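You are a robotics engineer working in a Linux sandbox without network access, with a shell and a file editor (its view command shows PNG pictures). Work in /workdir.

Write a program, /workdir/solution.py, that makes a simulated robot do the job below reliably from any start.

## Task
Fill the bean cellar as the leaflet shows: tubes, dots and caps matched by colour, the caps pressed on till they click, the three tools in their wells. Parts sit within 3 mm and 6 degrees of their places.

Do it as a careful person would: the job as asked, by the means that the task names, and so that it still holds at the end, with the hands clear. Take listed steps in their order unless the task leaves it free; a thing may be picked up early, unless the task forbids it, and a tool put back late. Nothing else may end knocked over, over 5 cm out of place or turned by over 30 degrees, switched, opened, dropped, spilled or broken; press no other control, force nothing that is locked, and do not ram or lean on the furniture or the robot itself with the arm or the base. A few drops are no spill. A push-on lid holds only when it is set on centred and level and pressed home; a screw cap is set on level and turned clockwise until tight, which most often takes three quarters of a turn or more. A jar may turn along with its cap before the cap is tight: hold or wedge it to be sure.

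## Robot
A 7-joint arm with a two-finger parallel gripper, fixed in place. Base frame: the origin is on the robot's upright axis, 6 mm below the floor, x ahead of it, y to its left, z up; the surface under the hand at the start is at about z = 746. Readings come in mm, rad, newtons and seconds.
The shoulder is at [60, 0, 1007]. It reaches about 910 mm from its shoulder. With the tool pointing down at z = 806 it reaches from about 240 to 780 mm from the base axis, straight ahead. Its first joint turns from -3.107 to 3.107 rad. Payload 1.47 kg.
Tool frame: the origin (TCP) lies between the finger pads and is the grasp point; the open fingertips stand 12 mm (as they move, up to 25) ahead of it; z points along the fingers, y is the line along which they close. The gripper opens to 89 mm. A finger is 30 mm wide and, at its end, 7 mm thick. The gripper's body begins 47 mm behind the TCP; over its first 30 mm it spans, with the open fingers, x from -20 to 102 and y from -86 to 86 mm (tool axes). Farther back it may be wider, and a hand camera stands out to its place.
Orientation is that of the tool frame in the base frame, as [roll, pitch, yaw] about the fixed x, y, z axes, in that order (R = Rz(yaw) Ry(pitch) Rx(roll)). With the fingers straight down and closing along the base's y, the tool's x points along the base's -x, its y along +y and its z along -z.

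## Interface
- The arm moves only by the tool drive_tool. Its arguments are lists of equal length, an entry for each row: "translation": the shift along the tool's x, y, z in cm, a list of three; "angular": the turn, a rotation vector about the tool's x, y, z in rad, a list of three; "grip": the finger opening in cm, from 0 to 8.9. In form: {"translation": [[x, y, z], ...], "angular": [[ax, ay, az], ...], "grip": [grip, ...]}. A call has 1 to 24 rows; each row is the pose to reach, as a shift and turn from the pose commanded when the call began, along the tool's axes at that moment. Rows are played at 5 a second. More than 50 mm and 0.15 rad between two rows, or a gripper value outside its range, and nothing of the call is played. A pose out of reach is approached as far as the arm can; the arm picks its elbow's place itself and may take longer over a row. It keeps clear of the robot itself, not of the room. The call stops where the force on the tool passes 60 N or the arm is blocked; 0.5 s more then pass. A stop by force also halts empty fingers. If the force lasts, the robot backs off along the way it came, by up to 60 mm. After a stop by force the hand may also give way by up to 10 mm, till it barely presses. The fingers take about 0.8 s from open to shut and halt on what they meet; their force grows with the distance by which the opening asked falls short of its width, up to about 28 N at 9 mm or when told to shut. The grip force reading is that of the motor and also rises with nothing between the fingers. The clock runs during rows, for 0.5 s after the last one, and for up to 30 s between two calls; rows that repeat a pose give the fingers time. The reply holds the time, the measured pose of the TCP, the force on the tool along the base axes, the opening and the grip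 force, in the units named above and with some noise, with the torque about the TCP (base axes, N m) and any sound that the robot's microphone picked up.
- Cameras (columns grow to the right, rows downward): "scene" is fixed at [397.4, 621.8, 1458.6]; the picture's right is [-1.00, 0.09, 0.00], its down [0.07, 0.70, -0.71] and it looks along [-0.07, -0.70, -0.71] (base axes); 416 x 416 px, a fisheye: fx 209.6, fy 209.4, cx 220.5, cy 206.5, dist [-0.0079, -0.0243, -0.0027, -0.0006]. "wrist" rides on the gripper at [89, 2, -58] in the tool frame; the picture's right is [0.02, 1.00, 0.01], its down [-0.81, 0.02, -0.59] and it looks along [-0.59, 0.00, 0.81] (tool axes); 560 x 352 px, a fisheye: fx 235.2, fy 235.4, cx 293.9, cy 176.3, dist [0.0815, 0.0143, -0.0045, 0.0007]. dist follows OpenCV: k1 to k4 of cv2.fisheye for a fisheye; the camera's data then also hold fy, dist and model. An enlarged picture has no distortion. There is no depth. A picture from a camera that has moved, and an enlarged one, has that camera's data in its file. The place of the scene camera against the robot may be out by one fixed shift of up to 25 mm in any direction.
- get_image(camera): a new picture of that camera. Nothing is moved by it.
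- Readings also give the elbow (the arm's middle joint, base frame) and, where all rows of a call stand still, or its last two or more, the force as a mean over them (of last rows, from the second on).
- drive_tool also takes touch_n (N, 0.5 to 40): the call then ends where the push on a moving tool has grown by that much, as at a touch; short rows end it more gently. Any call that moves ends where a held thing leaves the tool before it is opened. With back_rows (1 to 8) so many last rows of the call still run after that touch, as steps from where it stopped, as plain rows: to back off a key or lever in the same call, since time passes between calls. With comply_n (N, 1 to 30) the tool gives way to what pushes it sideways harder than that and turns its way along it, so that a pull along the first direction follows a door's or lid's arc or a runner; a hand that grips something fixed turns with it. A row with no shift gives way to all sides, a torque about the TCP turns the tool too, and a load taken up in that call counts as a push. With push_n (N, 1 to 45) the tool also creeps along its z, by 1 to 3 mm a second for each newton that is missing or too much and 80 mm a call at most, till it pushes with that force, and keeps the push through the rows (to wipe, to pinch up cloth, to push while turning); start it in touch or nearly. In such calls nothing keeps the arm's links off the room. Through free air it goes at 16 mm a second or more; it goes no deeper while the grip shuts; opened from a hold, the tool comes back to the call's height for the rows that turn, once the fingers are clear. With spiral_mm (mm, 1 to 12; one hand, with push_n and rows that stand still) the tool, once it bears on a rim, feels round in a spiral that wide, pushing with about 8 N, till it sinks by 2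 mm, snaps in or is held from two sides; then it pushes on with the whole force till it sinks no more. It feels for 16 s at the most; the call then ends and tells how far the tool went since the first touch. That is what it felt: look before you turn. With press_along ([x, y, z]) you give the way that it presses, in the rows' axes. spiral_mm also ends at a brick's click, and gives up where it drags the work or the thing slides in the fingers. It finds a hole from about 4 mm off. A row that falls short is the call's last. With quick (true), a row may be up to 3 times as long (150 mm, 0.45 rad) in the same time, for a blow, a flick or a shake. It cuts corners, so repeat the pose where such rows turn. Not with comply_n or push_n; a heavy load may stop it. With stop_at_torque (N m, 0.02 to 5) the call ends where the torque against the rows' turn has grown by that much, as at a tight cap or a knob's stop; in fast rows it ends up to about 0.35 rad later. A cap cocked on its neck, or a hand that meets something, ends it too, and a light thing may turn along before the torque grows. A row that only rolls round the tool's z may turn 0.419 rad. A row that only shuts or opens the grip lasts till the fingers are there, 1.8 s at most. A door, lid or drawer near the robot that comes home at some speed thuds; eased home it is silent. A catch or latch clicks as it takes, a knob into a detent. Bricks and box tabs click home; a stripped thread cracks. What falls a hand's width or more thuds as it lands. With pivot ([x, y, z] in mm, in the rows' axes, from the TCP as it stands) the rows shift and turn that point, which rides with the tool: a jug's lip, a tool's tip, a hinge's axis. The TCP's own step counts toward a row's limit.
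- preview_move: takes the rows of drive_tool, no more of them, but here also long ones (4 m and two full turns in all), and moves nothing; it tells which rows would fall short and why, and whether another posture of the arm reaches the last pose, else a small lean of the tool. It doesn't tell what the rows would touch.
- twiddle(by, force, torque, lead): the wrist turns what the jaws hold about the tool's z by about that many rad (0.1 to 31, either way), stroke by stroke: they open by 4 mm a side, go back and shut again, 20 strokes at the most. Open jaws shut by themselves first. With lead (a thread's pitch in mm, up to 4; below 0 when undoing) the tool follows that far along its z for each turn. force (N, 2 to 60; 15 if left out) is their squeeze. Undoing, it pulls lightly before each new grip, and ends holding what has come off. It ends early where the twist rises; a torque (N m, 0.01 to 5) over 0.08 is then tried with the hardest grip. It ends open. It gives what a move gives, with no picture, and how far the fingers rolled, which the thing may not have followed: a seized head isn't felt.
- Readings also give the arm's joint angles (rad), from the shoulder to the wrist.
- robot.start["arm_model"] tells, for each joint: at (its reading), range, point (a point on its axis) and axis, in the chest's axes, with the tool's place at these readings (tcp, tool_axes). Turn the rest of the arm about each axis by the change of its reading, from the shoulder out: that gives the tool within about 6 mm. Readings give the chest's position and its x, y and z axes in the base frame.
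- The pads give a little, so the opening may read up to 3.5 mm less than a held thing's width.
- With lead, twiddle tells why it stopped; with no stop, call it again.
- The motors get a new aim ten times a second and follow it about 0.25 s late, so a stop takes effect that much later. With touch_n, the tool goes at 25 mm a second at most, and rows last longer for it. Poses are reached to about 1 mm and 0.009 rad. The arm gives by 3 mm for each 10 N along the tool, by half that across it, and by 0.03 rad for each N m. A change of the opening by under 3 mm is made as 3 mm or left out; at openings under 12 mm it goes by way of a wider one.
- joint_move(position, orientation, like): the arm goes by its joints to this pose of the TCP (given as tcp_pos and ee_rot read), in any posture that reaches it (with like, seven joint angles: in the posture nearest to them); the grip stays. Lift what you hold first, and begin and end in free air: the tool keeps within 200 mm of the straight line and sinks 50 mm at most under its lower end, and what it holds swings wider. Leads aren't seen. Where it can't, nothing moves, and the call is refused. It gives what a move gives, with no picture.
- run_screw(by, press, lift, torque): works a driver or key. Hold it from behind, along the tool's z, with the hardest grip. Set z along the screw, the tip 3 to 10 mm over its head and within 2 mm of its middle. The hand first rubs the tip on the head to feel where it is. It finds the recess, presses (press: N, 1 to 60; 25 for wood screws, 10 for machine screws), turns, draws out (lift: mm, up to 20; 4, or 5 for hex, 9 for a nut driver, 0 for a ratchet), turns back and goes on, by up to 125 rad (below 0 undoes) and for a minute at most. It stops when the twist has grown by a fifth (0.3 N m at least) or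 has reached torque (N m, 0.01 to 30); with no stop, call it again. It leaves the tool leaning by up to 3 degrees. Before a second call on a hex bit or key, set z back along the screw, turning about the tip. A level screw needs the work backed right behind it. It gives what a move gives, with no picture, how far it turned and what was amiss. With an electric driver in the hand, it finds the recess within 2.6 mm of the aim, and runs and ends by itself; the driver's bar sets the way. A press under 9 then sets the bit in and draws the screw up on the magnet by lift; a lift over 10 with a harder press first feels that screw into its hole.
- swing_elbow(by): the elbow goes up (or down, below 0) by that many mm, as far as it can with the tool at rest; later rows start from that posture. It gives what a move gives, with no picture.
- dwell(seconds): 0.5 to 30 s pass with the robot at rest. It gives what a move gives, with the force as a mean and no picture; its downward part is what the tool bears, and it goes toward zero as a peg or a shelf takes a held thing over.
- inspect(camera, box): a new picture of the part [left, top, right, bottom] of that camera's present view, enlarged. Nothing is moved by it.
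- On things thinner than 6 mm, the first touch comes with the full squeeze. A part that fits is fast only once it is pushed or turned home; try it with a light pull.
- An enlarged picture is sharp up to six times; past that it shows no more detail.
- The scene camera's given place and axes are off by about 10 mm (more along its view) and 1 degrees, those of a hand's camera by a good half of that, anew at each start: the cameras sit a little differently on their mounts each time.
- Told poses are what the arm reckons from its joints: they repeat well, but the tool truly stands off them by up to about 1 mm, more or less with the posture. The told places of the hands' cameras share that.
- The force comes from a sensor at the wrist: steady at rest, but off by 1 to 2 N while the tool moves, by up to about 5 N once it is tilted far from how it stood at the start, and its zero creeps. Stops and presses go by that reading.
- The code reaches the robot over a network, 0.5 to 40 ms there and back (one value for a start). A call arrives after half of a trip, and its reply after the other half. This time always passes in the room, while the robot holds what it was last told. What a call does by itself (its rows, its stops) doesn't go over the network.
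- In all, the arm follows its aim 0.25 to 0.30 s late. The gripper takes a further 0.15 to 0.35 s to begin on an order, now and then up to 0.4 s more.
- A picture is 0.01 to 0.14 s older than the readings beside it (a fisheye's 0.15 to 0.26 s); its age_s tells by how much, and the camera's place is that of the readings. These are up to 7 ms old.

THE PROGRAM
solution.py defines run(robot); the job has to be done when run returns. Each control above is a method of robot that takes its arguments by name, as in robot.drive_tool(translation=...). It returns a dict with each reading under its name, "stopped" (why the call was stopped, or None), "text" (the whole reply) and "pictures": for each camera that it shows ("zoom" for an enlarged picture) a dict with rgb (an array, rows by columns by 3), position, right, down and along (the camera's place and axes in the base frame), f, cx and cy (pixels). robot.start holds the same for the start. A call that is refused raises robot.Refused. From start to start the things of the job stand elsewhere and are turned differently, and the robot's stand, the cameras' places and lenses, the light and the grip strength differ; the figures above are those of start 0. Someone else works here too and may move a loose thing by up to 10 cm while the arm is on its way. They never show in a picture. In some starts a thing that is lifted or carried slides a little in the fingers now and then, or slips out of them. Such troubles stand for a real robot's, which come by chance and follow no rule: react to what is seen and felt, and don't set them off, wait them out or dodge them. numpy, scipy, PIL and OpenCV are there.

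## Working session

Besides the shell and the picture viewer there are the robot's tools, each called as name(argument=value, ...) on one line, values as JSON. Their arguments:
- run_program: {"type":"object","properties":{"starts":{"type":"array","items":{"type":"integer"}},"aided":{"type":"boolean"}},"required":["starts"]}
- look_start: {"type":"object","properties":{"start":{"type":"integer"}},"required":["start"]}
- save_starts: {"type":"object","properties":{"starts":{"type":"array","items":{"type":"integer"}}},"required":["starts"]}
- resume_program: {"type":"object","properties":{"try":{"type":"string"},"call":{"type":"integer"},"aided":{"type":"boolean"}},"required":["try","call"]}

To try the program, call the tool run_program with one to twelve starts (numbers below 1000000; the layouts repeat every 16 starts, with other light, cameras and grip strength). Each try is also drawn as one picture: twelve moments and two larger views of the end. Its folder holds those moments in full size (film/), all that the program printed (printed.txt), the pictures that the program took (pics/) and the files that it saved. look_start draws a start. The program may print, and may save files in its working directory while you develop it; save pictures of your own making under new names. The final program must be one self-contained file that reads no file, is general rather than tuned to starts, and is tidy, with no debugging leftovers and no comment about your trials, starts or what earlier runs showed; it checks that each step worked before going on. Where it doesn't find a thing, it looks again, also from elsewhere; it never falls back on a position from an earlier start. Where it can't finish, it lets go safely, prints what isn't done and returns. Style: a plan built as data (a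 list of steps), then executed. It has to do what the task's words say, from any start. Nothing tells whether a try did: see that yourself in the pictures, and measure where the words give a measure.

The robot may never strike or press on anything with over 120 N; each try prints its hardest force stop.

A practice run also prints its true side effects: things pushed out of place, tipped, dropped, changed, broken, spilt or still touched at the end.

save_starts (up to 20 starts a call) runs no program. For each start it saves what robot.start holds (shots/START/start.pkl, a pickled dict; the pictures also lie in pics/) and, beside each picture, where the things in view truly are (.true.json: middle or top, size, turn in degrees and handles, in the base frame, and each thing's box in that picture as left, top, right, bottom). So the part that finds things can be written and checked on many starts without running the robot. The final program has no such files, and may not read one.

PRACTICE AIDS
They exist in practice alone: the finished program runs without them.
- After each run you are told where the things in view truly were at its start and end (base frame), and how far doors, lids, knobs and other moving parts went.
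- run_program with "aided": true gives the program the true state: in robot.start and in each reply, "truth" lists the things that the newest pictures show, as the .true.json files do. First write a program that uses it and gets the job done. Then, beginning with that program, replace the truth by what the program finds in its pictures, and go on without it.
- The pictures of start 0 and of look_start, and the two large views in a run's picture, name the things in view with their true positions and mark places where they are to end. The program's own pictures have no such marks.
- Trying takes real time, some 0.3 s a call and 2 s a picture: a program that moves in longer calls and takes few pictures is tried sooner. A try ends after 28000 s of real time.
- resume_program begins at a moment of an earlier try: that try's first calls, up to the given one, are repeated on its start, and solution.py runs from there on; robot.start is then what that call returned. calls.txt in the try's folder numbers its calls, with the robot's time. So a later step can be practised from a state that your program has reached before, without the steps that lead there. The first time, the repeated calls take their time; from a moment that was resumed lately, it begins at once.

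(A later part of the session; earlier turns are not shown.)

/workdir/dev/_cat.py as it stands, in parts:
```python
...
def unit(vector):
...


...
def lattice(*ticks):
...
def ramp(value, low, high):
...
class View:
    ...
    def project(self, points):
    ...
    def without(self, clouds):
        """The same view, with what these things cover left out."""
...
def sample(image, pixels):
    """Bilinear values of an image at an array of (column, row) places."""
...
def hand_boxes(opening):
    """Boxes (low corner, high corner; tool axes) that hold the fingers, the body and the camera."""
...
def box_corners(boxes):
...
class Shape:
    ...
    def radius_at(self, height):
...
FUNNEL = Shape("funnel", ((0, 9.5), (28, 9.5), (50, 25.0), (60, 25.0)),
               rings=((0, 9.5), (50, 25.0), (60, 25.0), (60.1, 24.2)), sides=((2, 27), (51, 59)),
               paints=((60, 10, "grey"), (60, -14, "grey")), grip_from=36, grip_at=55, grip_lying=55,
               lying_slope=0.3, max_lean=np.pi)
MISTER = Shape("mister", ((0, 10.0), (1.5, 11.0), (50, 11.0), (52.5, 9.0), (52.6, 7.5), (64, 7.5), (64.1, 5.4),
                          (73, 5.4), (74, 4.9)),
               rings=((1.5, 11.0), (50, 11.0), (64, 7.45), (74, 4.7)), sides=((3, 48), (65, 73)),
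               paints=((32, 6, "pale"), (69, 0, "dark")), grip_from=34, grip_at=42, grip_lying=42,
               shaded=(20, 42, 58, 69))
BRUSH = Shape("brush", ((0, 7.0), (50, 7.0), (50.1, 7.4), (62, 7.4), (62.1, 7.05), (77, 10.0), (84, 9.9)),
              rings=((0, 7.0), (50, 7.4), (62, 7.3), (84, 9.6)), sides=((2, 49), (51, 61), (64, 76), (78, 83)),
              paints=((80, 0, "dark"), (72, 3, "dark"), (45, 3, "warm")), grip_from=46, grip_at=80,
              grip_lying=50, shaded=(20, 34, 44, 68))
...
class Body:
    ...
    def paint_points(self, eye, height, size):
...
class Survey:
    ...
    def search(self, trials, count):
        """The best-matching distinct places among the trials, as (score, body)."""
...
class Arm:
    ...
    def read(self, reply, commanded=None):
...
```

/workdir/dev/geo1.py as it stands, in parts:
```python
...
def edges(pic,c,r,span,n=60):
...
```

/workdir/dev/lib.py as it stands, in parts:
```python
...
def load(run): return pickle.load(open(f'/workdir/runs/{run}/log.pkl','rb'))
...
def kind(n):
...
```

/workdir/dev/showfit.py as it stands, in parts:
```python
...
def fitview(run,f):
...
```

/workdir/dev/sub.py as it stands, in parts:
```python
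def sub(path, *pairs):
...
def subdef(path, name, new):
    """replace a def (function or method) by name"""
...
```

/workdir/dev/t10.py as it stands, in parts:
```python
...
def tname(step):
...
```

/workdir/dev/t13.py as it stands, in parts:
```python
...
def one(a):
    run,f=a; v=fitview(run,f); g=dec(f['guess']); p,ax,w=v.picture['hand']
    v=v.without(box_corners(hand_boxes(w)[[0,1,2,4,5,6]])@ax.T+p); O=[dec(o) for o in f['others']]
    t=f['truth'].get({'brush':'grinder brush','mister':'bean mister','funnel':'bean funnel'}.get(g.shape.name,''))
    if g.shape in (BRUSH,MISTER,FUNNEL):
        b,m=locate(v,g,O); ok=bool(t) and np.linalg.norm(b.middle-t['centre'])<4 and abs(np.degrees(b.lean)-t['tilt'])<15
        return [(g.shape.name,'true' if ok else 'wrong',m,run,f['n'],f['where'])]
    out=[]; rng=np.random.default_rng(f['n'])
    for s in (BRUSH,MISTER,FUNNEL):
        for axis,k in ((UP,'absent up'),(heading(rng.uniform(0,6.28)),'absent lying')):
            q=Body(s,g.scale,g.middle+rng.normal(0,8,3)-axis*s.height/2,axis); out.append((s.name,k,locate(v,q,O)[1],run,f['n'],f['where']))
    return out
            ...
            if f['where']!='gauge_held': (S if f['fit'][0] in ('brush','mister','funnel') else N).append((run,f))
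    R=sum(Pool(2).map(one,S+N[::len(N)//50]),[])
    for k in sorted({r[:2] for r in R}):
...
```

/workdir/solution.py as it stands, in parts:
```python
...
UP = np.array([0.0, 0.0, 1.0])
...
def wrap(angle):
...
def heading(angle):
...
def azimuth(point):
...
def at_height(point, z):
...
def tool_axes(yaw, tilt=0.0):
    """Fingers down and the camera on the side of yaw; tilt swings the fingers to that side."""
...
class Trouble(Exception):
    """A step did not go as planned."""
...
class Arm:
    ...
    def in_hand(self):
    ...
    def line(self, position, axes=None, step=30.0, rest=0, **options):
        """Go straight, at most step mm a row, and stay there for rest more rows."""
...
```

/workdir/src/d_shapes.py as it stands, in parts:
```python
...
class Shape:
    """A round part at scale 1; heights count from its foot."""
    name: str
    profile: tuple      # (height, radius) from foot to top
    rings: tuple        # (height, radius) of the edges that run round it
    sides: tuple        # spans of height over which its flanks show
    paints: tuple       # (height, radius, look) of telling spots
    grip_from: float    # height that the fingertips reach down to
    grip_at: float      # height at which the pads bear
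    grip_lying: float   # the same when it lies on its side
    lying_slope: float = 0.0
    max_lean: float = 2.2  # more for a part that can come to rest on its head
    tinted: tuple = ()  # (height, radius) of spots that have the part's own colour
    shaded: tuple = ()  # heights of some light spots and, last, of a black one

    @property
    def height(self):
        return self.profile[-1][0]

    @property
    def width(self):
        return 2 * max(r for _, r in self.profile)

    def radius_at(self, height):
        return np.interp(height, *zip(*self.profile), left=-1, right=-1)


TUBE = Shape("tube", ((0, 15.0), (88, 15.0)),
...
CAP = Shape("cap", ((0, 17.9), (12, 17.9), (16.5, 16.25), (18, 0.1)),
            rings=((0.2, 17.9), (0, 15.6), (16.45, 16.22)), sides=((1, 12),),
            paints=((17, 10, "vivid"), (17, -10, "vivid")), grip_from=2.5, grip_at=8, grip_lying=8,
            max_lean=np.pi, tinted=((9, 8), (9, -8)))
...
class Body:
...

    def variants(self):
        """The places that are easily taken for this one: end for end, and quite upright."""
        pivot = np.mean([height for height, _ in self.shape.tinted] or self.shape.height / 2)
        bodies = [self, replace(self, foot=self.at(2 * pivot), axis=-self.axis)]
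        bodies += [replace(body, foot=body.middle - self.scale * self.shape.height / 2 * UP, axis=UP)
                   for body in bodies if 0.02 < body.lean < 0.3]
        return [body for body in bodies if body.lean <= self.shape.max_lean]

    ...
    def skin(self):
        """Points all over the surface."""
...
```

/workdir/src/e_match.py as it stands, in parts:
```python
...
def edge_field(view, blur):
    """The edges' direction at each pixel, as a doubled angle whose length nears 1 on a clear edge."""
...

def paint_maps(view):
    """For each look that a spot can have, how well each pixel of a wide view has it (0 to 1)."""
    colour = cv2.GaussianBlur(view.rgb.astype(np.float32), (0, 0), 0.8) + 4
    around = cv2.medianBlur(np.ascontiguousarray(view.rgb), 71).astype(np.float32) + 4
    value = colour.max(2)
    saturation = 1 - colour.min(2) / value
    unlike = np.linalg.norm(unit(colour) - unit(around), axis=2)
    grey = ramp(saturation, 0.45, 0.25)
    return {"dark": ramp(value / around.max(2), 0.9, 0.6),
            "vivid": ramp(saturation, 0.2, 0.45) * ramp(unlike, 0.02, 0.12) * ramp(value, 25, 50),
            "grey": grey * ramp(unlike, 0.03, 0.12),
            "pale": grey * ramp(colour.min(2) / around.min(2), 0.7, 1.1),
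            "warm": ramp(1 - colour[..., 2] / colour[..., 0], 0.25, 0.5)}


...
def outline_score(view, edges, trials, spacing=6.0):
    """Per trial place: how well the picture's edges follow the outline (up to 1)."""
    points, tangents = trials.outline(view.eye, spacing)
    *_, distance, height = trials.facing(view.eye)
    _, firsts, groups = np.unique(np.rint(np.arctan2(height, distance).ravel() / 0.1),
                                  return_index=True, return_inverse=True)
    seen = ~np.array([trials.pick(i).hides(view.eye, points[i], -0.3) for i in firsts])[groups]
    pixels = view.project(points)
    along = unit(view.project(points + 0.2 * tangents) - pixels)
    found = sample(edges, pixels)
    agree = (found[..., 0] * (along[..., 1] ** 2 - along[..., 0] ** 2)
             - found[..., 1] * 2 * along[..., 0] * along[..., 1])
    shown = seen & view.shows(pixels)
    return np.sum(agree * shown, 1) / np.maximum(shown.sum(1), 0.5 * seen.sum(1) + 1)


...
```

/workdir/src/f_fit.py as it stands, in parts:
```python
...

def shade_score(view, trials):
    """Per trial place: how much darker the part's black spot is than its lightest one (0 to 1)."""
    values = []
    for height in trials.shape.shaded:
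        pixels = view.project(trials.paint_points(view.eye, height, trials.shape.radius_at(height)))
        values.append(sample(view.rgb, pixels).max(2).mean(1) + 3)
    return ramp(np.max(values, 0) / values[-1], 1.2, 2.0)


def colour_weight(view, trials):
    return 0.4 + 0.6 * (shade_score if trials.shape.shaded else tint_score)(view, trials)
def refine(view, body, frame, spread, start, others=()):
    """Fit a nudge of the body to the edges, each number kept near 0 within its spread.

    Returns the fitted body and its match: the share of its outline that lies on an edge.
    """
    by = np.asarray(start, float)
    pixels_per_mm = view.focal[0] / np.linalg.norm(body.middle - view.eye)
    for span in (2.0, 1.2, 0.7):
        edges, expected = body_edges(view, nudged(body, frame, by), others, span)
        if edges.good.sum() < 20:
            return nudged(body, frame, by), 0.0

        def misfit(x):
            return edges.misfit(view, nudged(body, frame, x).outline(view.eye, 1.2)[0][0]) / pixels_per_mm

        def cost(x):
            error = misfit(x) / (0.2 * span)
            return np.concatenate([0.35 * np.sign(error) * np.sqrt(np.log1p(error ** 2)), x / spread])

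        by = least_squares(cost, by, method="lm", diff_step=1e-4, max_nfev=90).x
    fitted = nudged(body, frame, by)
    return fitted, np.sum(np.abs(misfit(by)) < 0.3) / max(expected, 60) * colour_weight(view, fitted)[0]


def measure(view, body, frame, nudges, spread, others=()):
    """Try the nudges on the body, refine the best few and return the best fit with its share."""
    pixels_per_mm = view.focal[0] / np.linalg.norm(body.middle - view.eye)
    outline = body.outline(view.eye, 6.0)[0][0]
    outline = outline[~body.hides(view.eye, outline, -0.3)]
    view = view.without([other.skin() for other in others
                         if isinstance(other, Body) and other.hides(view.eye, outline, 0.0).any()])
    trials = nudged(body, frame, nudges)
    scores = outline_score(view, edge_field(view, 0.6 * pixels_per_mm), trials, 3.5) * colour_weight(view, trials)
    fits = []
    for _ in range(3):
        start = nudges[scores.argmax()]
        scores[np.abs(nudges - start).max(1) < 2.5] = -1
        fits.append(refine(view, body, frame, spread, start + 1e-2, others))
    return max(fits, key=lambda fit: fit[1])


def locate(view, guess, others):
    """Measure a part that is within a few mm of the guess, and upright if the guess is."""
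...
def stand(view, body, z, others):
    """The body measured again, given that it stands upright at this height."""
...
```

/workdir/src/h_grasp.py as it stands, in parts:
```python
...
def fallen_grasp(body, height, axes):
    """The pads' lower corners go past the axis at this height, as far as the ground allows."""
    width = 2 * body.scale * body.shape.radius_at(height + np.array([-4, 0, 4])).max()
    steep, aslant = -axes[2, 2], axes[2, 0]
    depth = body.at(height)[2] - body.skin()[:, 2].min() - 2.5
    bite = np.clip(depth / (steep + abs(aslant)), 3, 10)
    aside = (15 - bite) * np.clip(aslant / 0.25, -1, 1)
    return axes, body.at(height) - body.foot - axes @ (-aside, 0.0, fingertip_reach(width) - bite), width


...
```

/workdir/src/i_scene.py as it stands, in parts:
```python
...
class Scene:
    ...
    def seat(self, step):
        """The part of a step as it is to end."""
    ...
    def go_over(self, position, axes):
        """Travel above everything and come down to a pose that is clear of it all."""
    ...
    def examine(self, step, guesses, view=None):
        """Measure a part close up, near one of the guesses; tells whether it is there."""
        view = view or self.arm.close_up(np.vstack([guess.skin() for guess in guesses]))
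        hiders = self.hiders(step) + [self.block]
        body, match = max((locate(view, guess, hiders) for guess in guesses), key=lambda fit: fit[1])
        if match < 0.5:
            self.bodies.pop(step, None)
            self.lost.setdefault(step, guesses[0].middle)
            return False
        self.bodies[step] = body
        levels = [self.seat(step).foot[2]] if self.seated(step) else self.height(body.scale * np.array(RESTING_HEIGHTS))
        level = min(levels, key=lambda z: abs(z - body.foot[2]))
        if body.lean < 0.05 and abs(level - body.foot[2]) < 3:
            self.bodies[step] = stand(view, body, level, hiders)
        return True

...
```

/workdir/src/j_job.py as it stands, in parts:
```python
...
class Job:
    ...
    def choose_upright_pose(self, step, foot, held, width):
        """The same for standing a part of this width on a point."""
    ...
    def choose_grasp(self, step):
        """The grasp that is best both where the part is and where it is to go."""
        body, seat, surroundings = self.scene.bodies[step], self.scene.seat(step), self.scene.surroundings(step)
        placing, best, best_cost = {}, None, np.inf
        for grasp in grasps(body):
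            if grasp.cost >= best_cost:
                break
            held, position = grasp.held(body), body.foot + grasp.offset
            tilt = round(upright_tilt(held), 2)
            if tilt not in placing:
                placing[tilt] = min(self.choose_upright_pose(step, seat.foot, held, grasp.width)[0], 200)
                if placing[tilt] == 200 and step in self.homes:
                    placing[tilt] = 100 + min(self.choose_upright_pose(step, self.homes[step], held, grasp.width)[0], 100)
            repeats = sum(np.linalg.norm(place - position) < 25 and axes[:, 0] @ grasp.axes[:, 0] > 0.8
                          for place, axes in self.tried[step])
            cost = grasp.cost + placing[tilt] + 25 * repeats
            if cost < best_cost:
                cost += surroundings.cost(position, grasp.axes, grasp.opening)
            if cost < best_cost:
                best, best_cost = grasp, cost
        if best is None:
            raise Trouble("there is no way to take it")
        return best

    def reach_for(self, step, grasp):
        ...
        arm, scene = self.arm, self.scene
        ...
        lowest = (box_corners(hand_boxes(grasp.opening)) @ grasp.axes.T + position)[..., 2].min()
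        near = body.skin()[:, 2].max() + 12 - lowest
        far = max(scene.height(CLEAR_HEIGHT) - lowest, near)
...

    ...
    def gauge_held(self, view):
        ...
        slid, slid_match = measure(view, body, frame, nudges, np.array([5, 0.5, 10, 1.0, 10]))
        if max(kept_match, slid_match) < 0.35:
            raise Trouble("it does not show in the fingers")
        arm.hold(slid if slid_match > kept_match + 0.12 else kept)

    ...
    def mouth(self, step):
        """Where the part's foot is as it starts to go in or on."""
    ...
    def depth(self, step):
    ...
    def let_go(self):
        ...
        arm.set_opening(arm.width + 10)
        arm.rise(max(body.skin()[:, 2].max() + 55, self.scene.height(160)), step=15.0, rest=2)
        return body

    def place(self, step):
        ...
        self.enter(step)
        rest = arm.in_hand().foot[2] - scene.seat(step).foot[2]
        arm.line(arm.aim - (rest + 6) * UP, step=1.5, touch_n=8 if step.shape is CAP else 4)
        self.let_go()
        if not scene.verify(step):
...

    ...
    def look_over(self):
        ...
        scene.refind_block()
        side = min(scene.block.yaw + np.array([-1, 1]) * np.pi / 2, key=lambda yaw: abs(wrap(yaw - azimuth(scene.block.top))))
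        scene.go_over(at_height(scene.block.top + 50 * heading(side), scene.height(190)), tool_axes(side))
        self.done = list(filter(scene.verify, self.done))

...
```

```bash
cd /workdir && cp -r src /tmp/src_before_orient && python3 - <<'E'
import sys; sys.path.insert(0,'dev')
from sub import *
sub('src/f_fit.py',
('''    return fitted, np.sum(np.abs(misfit(by)) < 0.3) / max(expected, 60) * colour_weight(view, fitted)[0]
''','''    found = unit(sample(edge_field(view, 0.35 * pixels_per_mm), edges.pixels))
    on_edge = (np.abs(misfit(by)) < 0.3) & (agreement(found, edges.normals)[edges.good] > 0.75)
    return fitted, on_edge.sum() / max(expected, 60) * colour_weight(view, fitted)[0]
'''))
sub('src/e_match.py',
('''    along = unit(view.project(points + 0.2 * tangents) - pixels)
    found = sample(edges, pixels)
    agree = (found[..., 0] * (along[..., 1] ** 2 - along[..., 0] ** 2)
             - found[..., 1] * 2 * along[..., 0] * along[..., 1])
''','''    agree = -agreement(sample(edges, pixels), unit(view.project(points + 0.2 * tangents) - pixels))
'''),
('''def paint_maps(view):''','''def agreement(found, normals):
    """How well the edges found face the way of the normals: from 1, to -1 at right angles."""
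    x, y = normals[..., 0], normals[..., 1]
    return found[..., 0] * (x * x - y * y) + found[..., 1] * 2 * x * y


def paint_maps(view):'''))
sub('dev/t13.py',("""    t=f['truth'].get({'brush':'grinder brush','mister':'bean mister','funnel':'bean funnel'}.get(g.shape.name,''))
    if g.shape in (BRUSH,MISTER,FUNNEL):
        b,m=locate(v,g,O); ok=bool(t) and np.linalg.norm(b.middle-t['centre'])<4 and abs(np.degrees(b.lean)-t['tilt'])<15
        return [(g.shape.name,'true' if ok else 'wrong',m,run,f['n'],f['where'])]
    out=[];""","""    b,m=locate(v,g,O); ok=any(kind(n) is g.shape and np.linalg.norm(b.middle-t['centre'])<4 and abs(np.degrees(b.lean)-t['tilt'])<15 for n,t in f['truth'].items())
    out=[(g.shape.name,'true' if ok else 'wrong',m,run,f['n'],f['where'])]
    if g.shape in (BRUSH,MISTER,FUNNEL) or f['n']%4: return out
    pass;"""),('len(N)//50','len(N)//200'))
E
export OMP_NUM_THREADS=1 OPENBLAS_NUM_THREADS=1; cd dev; python3 t11.py; time python3 t13.py
```

```text
tube 22 kept match [0.52 0.69] bad [0 1 1] median xy [0.   0.04 0.04] cpu 0.7
    013_start39 124 0.52 [(1, [0.7, 5.4, 4.2])]
    013_start41 77 0.67 [(2, [0.3, 2.9, 2.3])]
cap 24 kept match [0.7 0.8] bad [0 2 1] median xy [0.   0.25 0.22] cpu 0.5
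    013_start26 261 0.79 [(1, [1.3, 2.5, 1.5])]
    013_start29 274 0.83 [(2, [0.5, 3.3, 26.9])]
    013_start53 348 0.74 [(1, [1.8, 2.1, 1.2])]
funnel 18 kept match [0.69 0.77] bad [0 0 0] median xy [0.   0.07 0.07] cpu 0.6
mister 19 kept match [0.63 0.72] bad [0 1 0] median xy [0.   0.1  0.09] cpu 0.5
    013_start27 415 0.72 [(1, [4.6, 3.3, 7.1])]
brush 18 kept match [0.22 0.62] bad [1 8 6] median xy [0.   0.54 0.31] cpu 0.5
    013_start26 499 0.56 [(1, [5.5, 1.2, 7.1]), (2, [5.5, 1.2, 7.0])]
    013_start27 441 0.62 [(1, [4.9, 0.8, 5.7]), (2, [4.8, 0.8, 5.5])]
    013_start39 550 0.30 [(1, [0.9, 5.2, 0.2]), (2, [6.9, 12.0, 4.8])]
    013_start39 555 0.22 [(0, [0.5, 5.4, 2.3]), (1, [0.7, 4.2, 0.3]), (2, [0.8, 4.8, 1.1])]
    013_start40 470 0.62 [(1, [4.9, 0.8, 6.2]), (2, [4.8, 1.0, 6.6])]
    013_start41 510 0.61 [(1, [4.2, 0.9, 4.9]), (2, [1.8, 2.7, 2.1])]
    013_start52 498 0.60 [(1, [4.2, 0.6, 5.2])]
    013_start53 498 0.62 [(1, [3.6, 0.3, 3.9])]
('brush', 'absent lying') 55 [0.   0.04 0.09 0.24 0.34]
('brush', 'absent up') 55 [0.   0.05 0.12 0.26 0.39]
('brush', 'true') 45 [0.18 0.52 0.56 0.76 0.86]
    low [('start39', 527, 'confi', '0.18'), ('start39', 564, 'verif', '0.19'), ('start39', 523, 'confi', '0.26')]
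('brush', 'wrong') 42 [0.   0.02 0.13 0.26 0.32]
    high []
('cap', 'true') 72 [0.76 0.9  0.94 0.98 0.99]
    low [('start26', 236, 'confi', '0.76'), ('start39', 310, 'reach', '0.85'), ('start27', 464, 'verif', '0.85')]
('cap', 'wrong') 9 [0.   0.   0.59 0.8  0.94]
    high [('start40', 662, 'reach', '0.59'), ('start26', 240, 'confi', '0.65'), ('start40', 616, 'seek', '0.72'), ('start41', 199, 'confi', '0.76'), ('start40', 494, 'verif', '0.94')]
('funnel', 'absent lying') 55 [0.   0.11 0.24 0.39 0.68]
('funnel', 'absent up') 55 [0.07 0.14 0.21 0.32 0.39]
('funnel', 'true') 41 [0.63 0.69 0.82 0.98 0.99]
    low [('start29', 421, 'reach', '0.63'), ('start40', 405, 'reach', '0.66'), ('start52', 445, 'verif', '0.68')]
('funnel', 'wrong') 2 [0.54 0.55 0.61 0.67 0.68]
    high [('start52', 424, 'reach', '0.54'), ('start29', 419, 'reach', '0.68')]
('mister', 'absent lying') 55 [0.   0.06 0.11 0.27 0.33]
('mister', 'absent up') 55 [0.   0.07 0.18 0.31 0.38]
('mister', 'true') 40 [0.66 0.75 0.81 0.87 0.94]
    low [('start41', 477, 'reach', '0.66'), ('start39', 459, 'reach', '0.73'), ('start29', 445, 'reach', '0.74')]
('tube', 'true') 107 [0.43 0.76 0.84 0.91 0.97]
    low [('start40', 408, 'seek', '0.43'), ('start40', 207, 'seek', '0.46'), ('start40', 251, 'seek', '0.46')]
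('tube', 'wrong') 33 [0.   0.16 0.46 0.8  0.84]
    high [('start40', 237, 'seek', '0.50'), ('start40', 169, 'reach', '0.51'), ('start40', 393, 'reach', '0.56'), ('start40', 479, 'seek', '0.59'), ('start40', 462, 'reach', '0.61'), ('start37', 246, 'seek', '0.65'), ('start40', 187, 'seek', '0.66'), ('start41', 320, 'seek', '0.78'), ('start41', 369, 'seek', '0.81'), ('start36', 250, 'reach', '0.82'), ('start41', 340, 'reach', '0.82'), ('start36', 212, 'seek', '0.84')]
real	2m56.990s
user	4m42.761s
sys	0m17.507s
```

```bash
cd /workdir && python3 - <<'E'
import sys; sys.path.insert(0,'dev')
from sub import *
subdef('src/f_fit.py','shade_score','''
def shade_score(view, trials):
    """Per trial place: how much darker the black spot is than the lightest (0 to 1; 1 if seen end on)."""
    values = []
    for height in trials.shape.shaded:
        pixels = view.project(trials.paint_points(view.eye, height, trials.shape.radius_at(height)))
        values.append(sample(view.rgb, pixels).max(2).mean(1) + 3)
    side_on = np.linalg.norm(np.cross(trials.axis, unit(view.eye - trials.middle)), axis=-1)
    return np.maximum(ramp(np.max(values, 0) / values[-1], 1.2, 2.0), ramp(side_on, 0.45, 0.35))
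''')
E
cat > dev/t14.py <<'E'
from t11 import *
def one(a):
    run,f=a; v=fitview(run,f); g=dec(f['guess']); p,ax,w=v.picture['hand']
    v=v.without(box_corners(hand_boxes(w)[[0,1,2,4,5,6]])@ax.T+p)
    ac=unit(np.cross(g.axis,ax[:,1])); fr=np.column_stack([ac,np.cross(g.axis,ac),g.axis])
    t,m=refine(v,g,fr,np.array([.5,.5,.15,1,1.5]),np.full(5,.01))
    nudges = lattice(np.arange(-9, 9.1, 1.5), [0], np.arange(-21, 9.1, 1.5), [0], np.arange(-24, 24.1, 2))
    s,sm=measure(v,g,fr,nudges,np.array([5,.5,10,1,10]))
    return g.shape.name,run,f['n'],m,sm,np.linalg.norm(s.foot-t.foot)
if __name__=='__main__':
    S=[]
    for run in sorted(os.listdir('/workdir/runs')):
        if run<'013' or not os.path.exists(f'/workdir/runs/{run}/fits.pkl'): continue
        for f in pickle.load(open(f'/workdir/runs/{run}/fits.pkl','rb')):
            t=f['where']=='gauge_held' and f['truth'].get(tname(f['step']))
            if t and np.linalg.norm(dec(f['guess']).middle-t['centre'])<3: S.append((run,f))
    R=Pool(2).map(one,S)
    for k in sorted({r[0] for r in R}):
        r=sorted([x for x in R if x[0]==k and x[5]>1.5],key=lambda x:x[3]-x[4])
        print(k,'min kept %.2f'%min(x[3] for x in R if x[0]==k),[(x[1][4:],x[2],'%.2f %.2f %.1f'%x[3:]) for x in r[:4]])
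E
export OMP_NUM_THREADS=1 OPENBLAS_NUM_THREADS=1; cd dev; python3 t14.py; sed -i 's#len(N)//200#len(N)//20#' t13.py; python3 t13.py | grep -A1 brush
```

```text
brush min kept 0.53 [('start27', 441, '0.62 0.72 4.9'), ('start26', 499, '0.56 0.64 5.6'), ('start52', 498, '0.60 0.66 4.3'), ('start39', 550, '0.53 0.56 2.9')]
cap min kept 0.58 [('start29', 192, '0.59 0.64 2.4'), ('start29', 199, '0.83 0.73 5.3'), ('start52', 195, '0.72 0.59 18.9'), ('start26', 414, '0.73 0.53 10.4')]
funnel min kept 0.69 []
mister min kept 0.63 [('start40', 445, '0.69 0.56 6.6')]
tube min kept 0.52 [('start39', 148, '0.55 0.44 5.3'), ('start26', 95, '0.65 0.52 3.5'), ('start52', 77, '0.69 0.53 10.3'), ('start40', 73, '0.69 0.51 10.0')]
('brush', 'absent lying') 3 [0.04 0.04 0.05 0.11 0.13]
('brush', 'absent up') 3 [0.17 0.18 0.21 0.28 0.3 ]
('brush', 'true') 45 [0.18 0.52 0.56 0.76 0.86]
    low [('start39', 527, 'confi', '0.18'), ('start39', 523, 'confi', '0.26'), ('start39', 564, 'verif', '0.27')]
('brush', 'wrong') 42 [0.   0.02 0.13 0.26 0.32]
    high []
```

```bash
cd /workdir && python3 dev/showfit.py 013_start39:564,564r,523,533 013_start52:424 013_start29:419,192,199; awk -F'[][ ]' '{ if ($2>=519 && $2<=534) print }' runs/013_start39/trace.txt | cut -c1-170
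```

```text
[519 823s] best [('0.35', [413, 247, 751], 88), ('0.35', [414, 247, 739], 67), ('0.26', [425, 251, 763], 119)] next 0.25
[519 823s] CONFIRM brush
[519 823s] viewpoints 7
[520 828s]    d 1 [405.4 331.2 971.5] F [0 1 0] w 27.6 T[413 249 750]/88
[521 830s]    d 10 [414.6 231.5 972.2] F [0 0 1] w 27.6 T[413 249 750]/88
[522 832s]    d 5 [415.  231.6 908.7] F [0 0 1] w 27.6 T[413 249 750]/88
[523 832s] measure confirm brush 0.86 d [-0.9 -2.8 -1.5] ax [-2.6 -1.1] mid [412.8 248.3 749.1] /88 T[413 249 750]/88
[523 832s] measure confirm brush 0.71 d [-1.2  5.7  0.9] ax [-0.5  5.7] mid [412.8 247.9 749.1] /97 T[413 249 750]/88
[524 834s]    d 3 [414.8 231.5 971.7] F [0 0 0] w 27.6 T[413 249 750]/88
[525 838s]    d 15 [428.4 243.2 972. ] F [0 0 1] w 27.6 T[413 249 750]/88
[526 839s]    d 5 [428.3 241.9 908.7] F [0 0 0] w 27.6 T[413 249 750]/88
[527 839s] measure confirm brush 0.80 d [ 0.2 -0.2  0.1] ax [-0. -1.] mid [413.2 248.3 749.5] /89 T[413 249 750]/88
[527 839s] measure confirm brush 0.70 d [ 1.  -2.1 -0.3] ax [-0.  -0.4] mid [413.4 248.2 751.1] /91 T[413 249 750]/88
[527 839s] grasp [180. -46. 105.] az 40 open 27 room 3.5
[528 842s]    d 3 [428.2 242.8 972.1] F [0 0 1] w 27.6 T[413 249 750]/88
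[529 845s]    d 12 [417.5 234.1 972. ] F [0 2 0] w 27.6 T[413 249 750]/88
[530 846s]    d 5 [416.8 234.1 891.2] F [0 1 0] w 27.6 T[413 249 750]/88
[531 846s] measure reach_for brush 0.88 d [ 0.1  1.4 -1. ] ax [-0.5  1.8] mid [413.4 249.4 749.6] /87 T[413 249 750]/88
[532 852s]    d 21 t5 [417.6 235.  798.9] F [0 1 0] w 27.6 T[413 249 750]/88
[533 852s] measure reach_for brush 0.83 d [ 0.8 -0.9  0.8] ax [-0.1  1.4] mid [414.  248.6 747.7] /86 T[413 249 750]/88
[534 854s]    d 9 t5 [418.3 234.5 770.9] F [-1  1  1] w 27.6 stopped in row 9: TOUCH T[413 249 750]/88
[534 854s] TROUBLE reach_for something was in the way
[534 854s] PERFORM brush
[534 854s] grasp [180.  23. -74.] az 40 open 27 room 5.8
```

View /tmp/m.png

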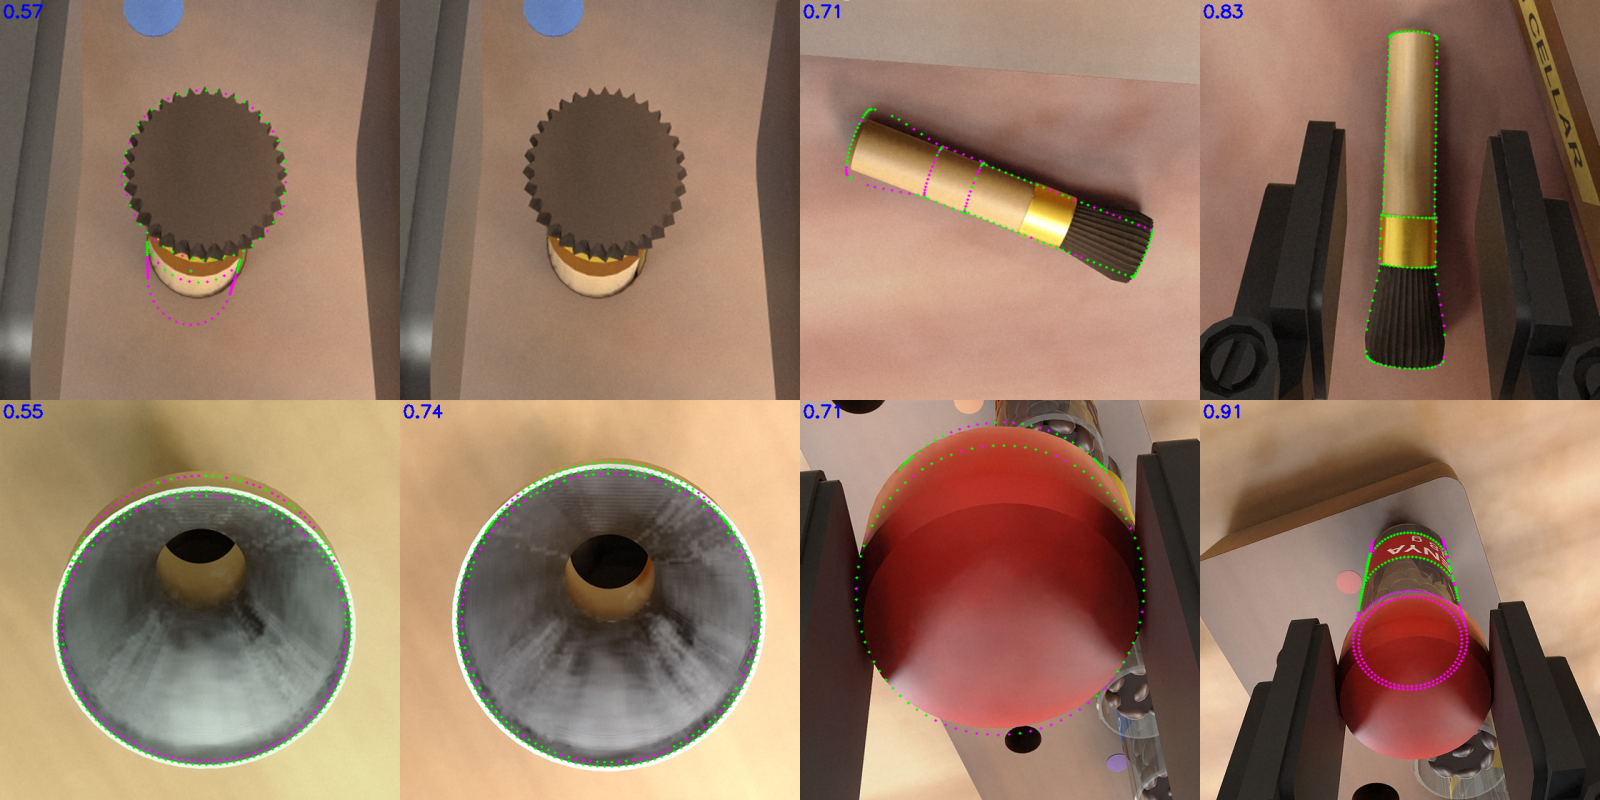

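```bash
cd /workdir && grep -h "" runs/0{09,11,12,13}*/printed.txt | grep -v "^missed" | sed 's/^[a-z]* \(tube\|cap\):/\1:/' | sort | uniq -c | sort -rn | cut -c1-150| head -20; grep -c slipped runs/0*/printed.txt | grep -v ":0"
python3 - <<'E'
import re,glob,collections,numpy as np
D=collections.defaultdict(list)
for p in glob.glob('/workdir/runs/013*/trace.txt'):
    L=open(p).read().split('\n')
    for i,l in enumerate(L):
        if 'ENTER' in l: k=l.split()[-1]
        m=re.search(r'depth ([-\d.]+)',l)
        if m and float(m[1])>3:
            z=lambda s: float(re.findall(r'\[(.*?)\]',s)[1].split()[2])
            D[k].append(float(m[1])+z(L[i-1])-z(L[i+1]))
for k,v in D.items(): print(k,np.percentile(v,[0,10,50,90,100]).round(1))
E
```

```text
     10 The bean cellar is filled.
      6 brush: there is no way to take it
      4 solution.py:570: RuntimeWarning: invalid value encountered in divide
      4   return np.sum(agree * seen * view.shows(pixels), 1) / seen.sum(1)
      2 purple tube, attempt 6: it is no longer where it was
      2 purple tube, attempt 5: there is no room for the hand at its place
      2 purple tube, attempt 3: it is no longer where it was
      2 purple tube, attempt 2: there is no room for the hand at its place
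      2 purple tube, attempt 1: there is no room for the hand at its place
      2 orange cap, attempt 1: its tube is not in place
      2 cap: it is no longer where it was
      2 brush: it does not sit in its place
      2 Not done: purple tube, red cap, orange cap, yellow cap, green cap, blue cap, purple cap, funnel, mister, brush
      2 
      1 red tube, attempt 8: something was in the way
      1 red tube, attempt 7: something was in the way
      1 red tube, attempt 6: something was in the way
      1 red tube, attempt 5: something was in the way
      1 red tube, attempt 4: something was in the way
      1 red tube, attempt 3: something was in the way
runs/009_start6/printed.txt:3
runs/013_start53/printed.txt:1
tube [25.9 26.1 27.6 29.3 29.7]
cap [10.1 10.3 11.1 12.  13.2]
funnel [25.9 26.  27.7 29.1 29.7]
mister [26.1 26.2 27.8 29.3 29.7]
brush [10.6 11.  26.2 29.6 29.8]
```

```bash
cd /workdir && python3 - <<'E'
import sys; sys.path.insert(0,'dev')
from sub import *
sub('src/d_shapes.py',
('''    def variants(self):''','''    @property
    def bottom(self):
        return self.skin()[:, 2].min()

    @property
    def top(self):
        return self.skin()[:, 2].max()

    def upright(self):
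        return replace(self, foot=self.middle - self.scale * self.shape.height / 2 * UP, axis=UP)

    def variants(self):'''),
('''        bodies += [replace(body, foot=body.middle - self.scale * self.shape.height / 2 * UP, axis=UP)
                   for body in bodies if 0.02 < body.lean < 0.3]
''','''        bodies += [body.upright() for body in bodies if 0.02 < body.lean < 0.3]
'''))
subdef('src/f_fit.py','stand','''
def settle(view, body, level, others):
    """The body measured again, given that it rests at this height."""
    sight = body.middle - view.eye
    guess = replace(body, foot=body.foot + sight * (level - body.bottom) / min(sight[2], -50))
    return refine(view, guess, np.eye(3), np.array([10, 10, 0.05, 0.1, 0.1]), np.full(5, 0.01), others)[0]
''')
sub('src/f_fit.py',('for _ in range(3):','for _ in range(4):'))
sub('src/h_grasp.py',('body.skin()[:, 2].min()','body.bottom'))
sub('src/i_scene.py',('if match < 0.5:','if match < 0.42:'),
('''        level = min(levels, key=lambda z: abs(z - body.foot[2]))
        if body.lean < 0.05 and abs(level - body.foot[2]) < 3:
            self.bodies[step] = stand(view, body, level, hiders)
''','''        level = min(levels, key=lambda z: abs(z - body.bottom))
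        if abs(level - body.bottom) < 3 or body.bottom < self.height(0):
            self.bodies[step] = settle(view, body.upright() if body.lean < 0.05 else body, level, hiders)
'''))
sub('src/j_job.py',('near = body.skin()[:, 2].max() + 12','near = body.top + 12'),('max(body.skin()[:, 2].max() + 55','max(body.top + 55'),
('slid_match) < 0.35','slid_match) < 0.28'),('kept_match + 0.12','kept_match + 0.15'),
('''        rest = arm.in_hand().foot[2] - scene.seat(step).foot[2]
        arm.line(arm.aim - (rest + 6) * UP, step=1.5, touch_n=8 if step.shape is CAP else 4)
''','''        full = self.mouth(step)[2] - scene.seat(step).foot[2]
        arm.line(arm.aim - (full - self.depth(step) + 6) * UP, step=1.5, touch_n=8 if step.shape is CAP else 4)
        if self.depth(step) < full / 2:
            raise Trouble("it stuck on the way in")
'''),
('''                    placing[tilt] = 100 + min(self.choose_upright_pose(step, self.homes[step], held, grasp.width)[0], 100)
''','''                    detour, _ = self.choose_upright_pose(step, self.homes[step], held, grasp.width)
                    placing[tilt] = min(100 + detour, 200)
'''),
('''        side = min(scene.block.yaw + np.array([-1, 1]) * np.pi / 2, key=lambda yaw: abs(wrap(yaw - azimuth(scene.block.top))))
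        scene.go_over(at_height(scene.block.top + 50 * heading(side), scene.height(190)), tool_axes(side))
''','''        block = scene.block
        side = min(block.yaw - np.pi / 2, block.yaw + np.pi / 2, key=lambda yaw: abs(wrap(yaw - azimuth(block.top))))
        scene.go_over(at_height(block.top + 50 * heading(side), scene.height(190)), tool_axes(side))
'''))
E
dev/mk.sh; awk 'length>120' src/*.py; python3 -m pyflakes solution.py 2>&1 | head
```

```text
1776 solution.py
python3.13: No module named pyflakes
```

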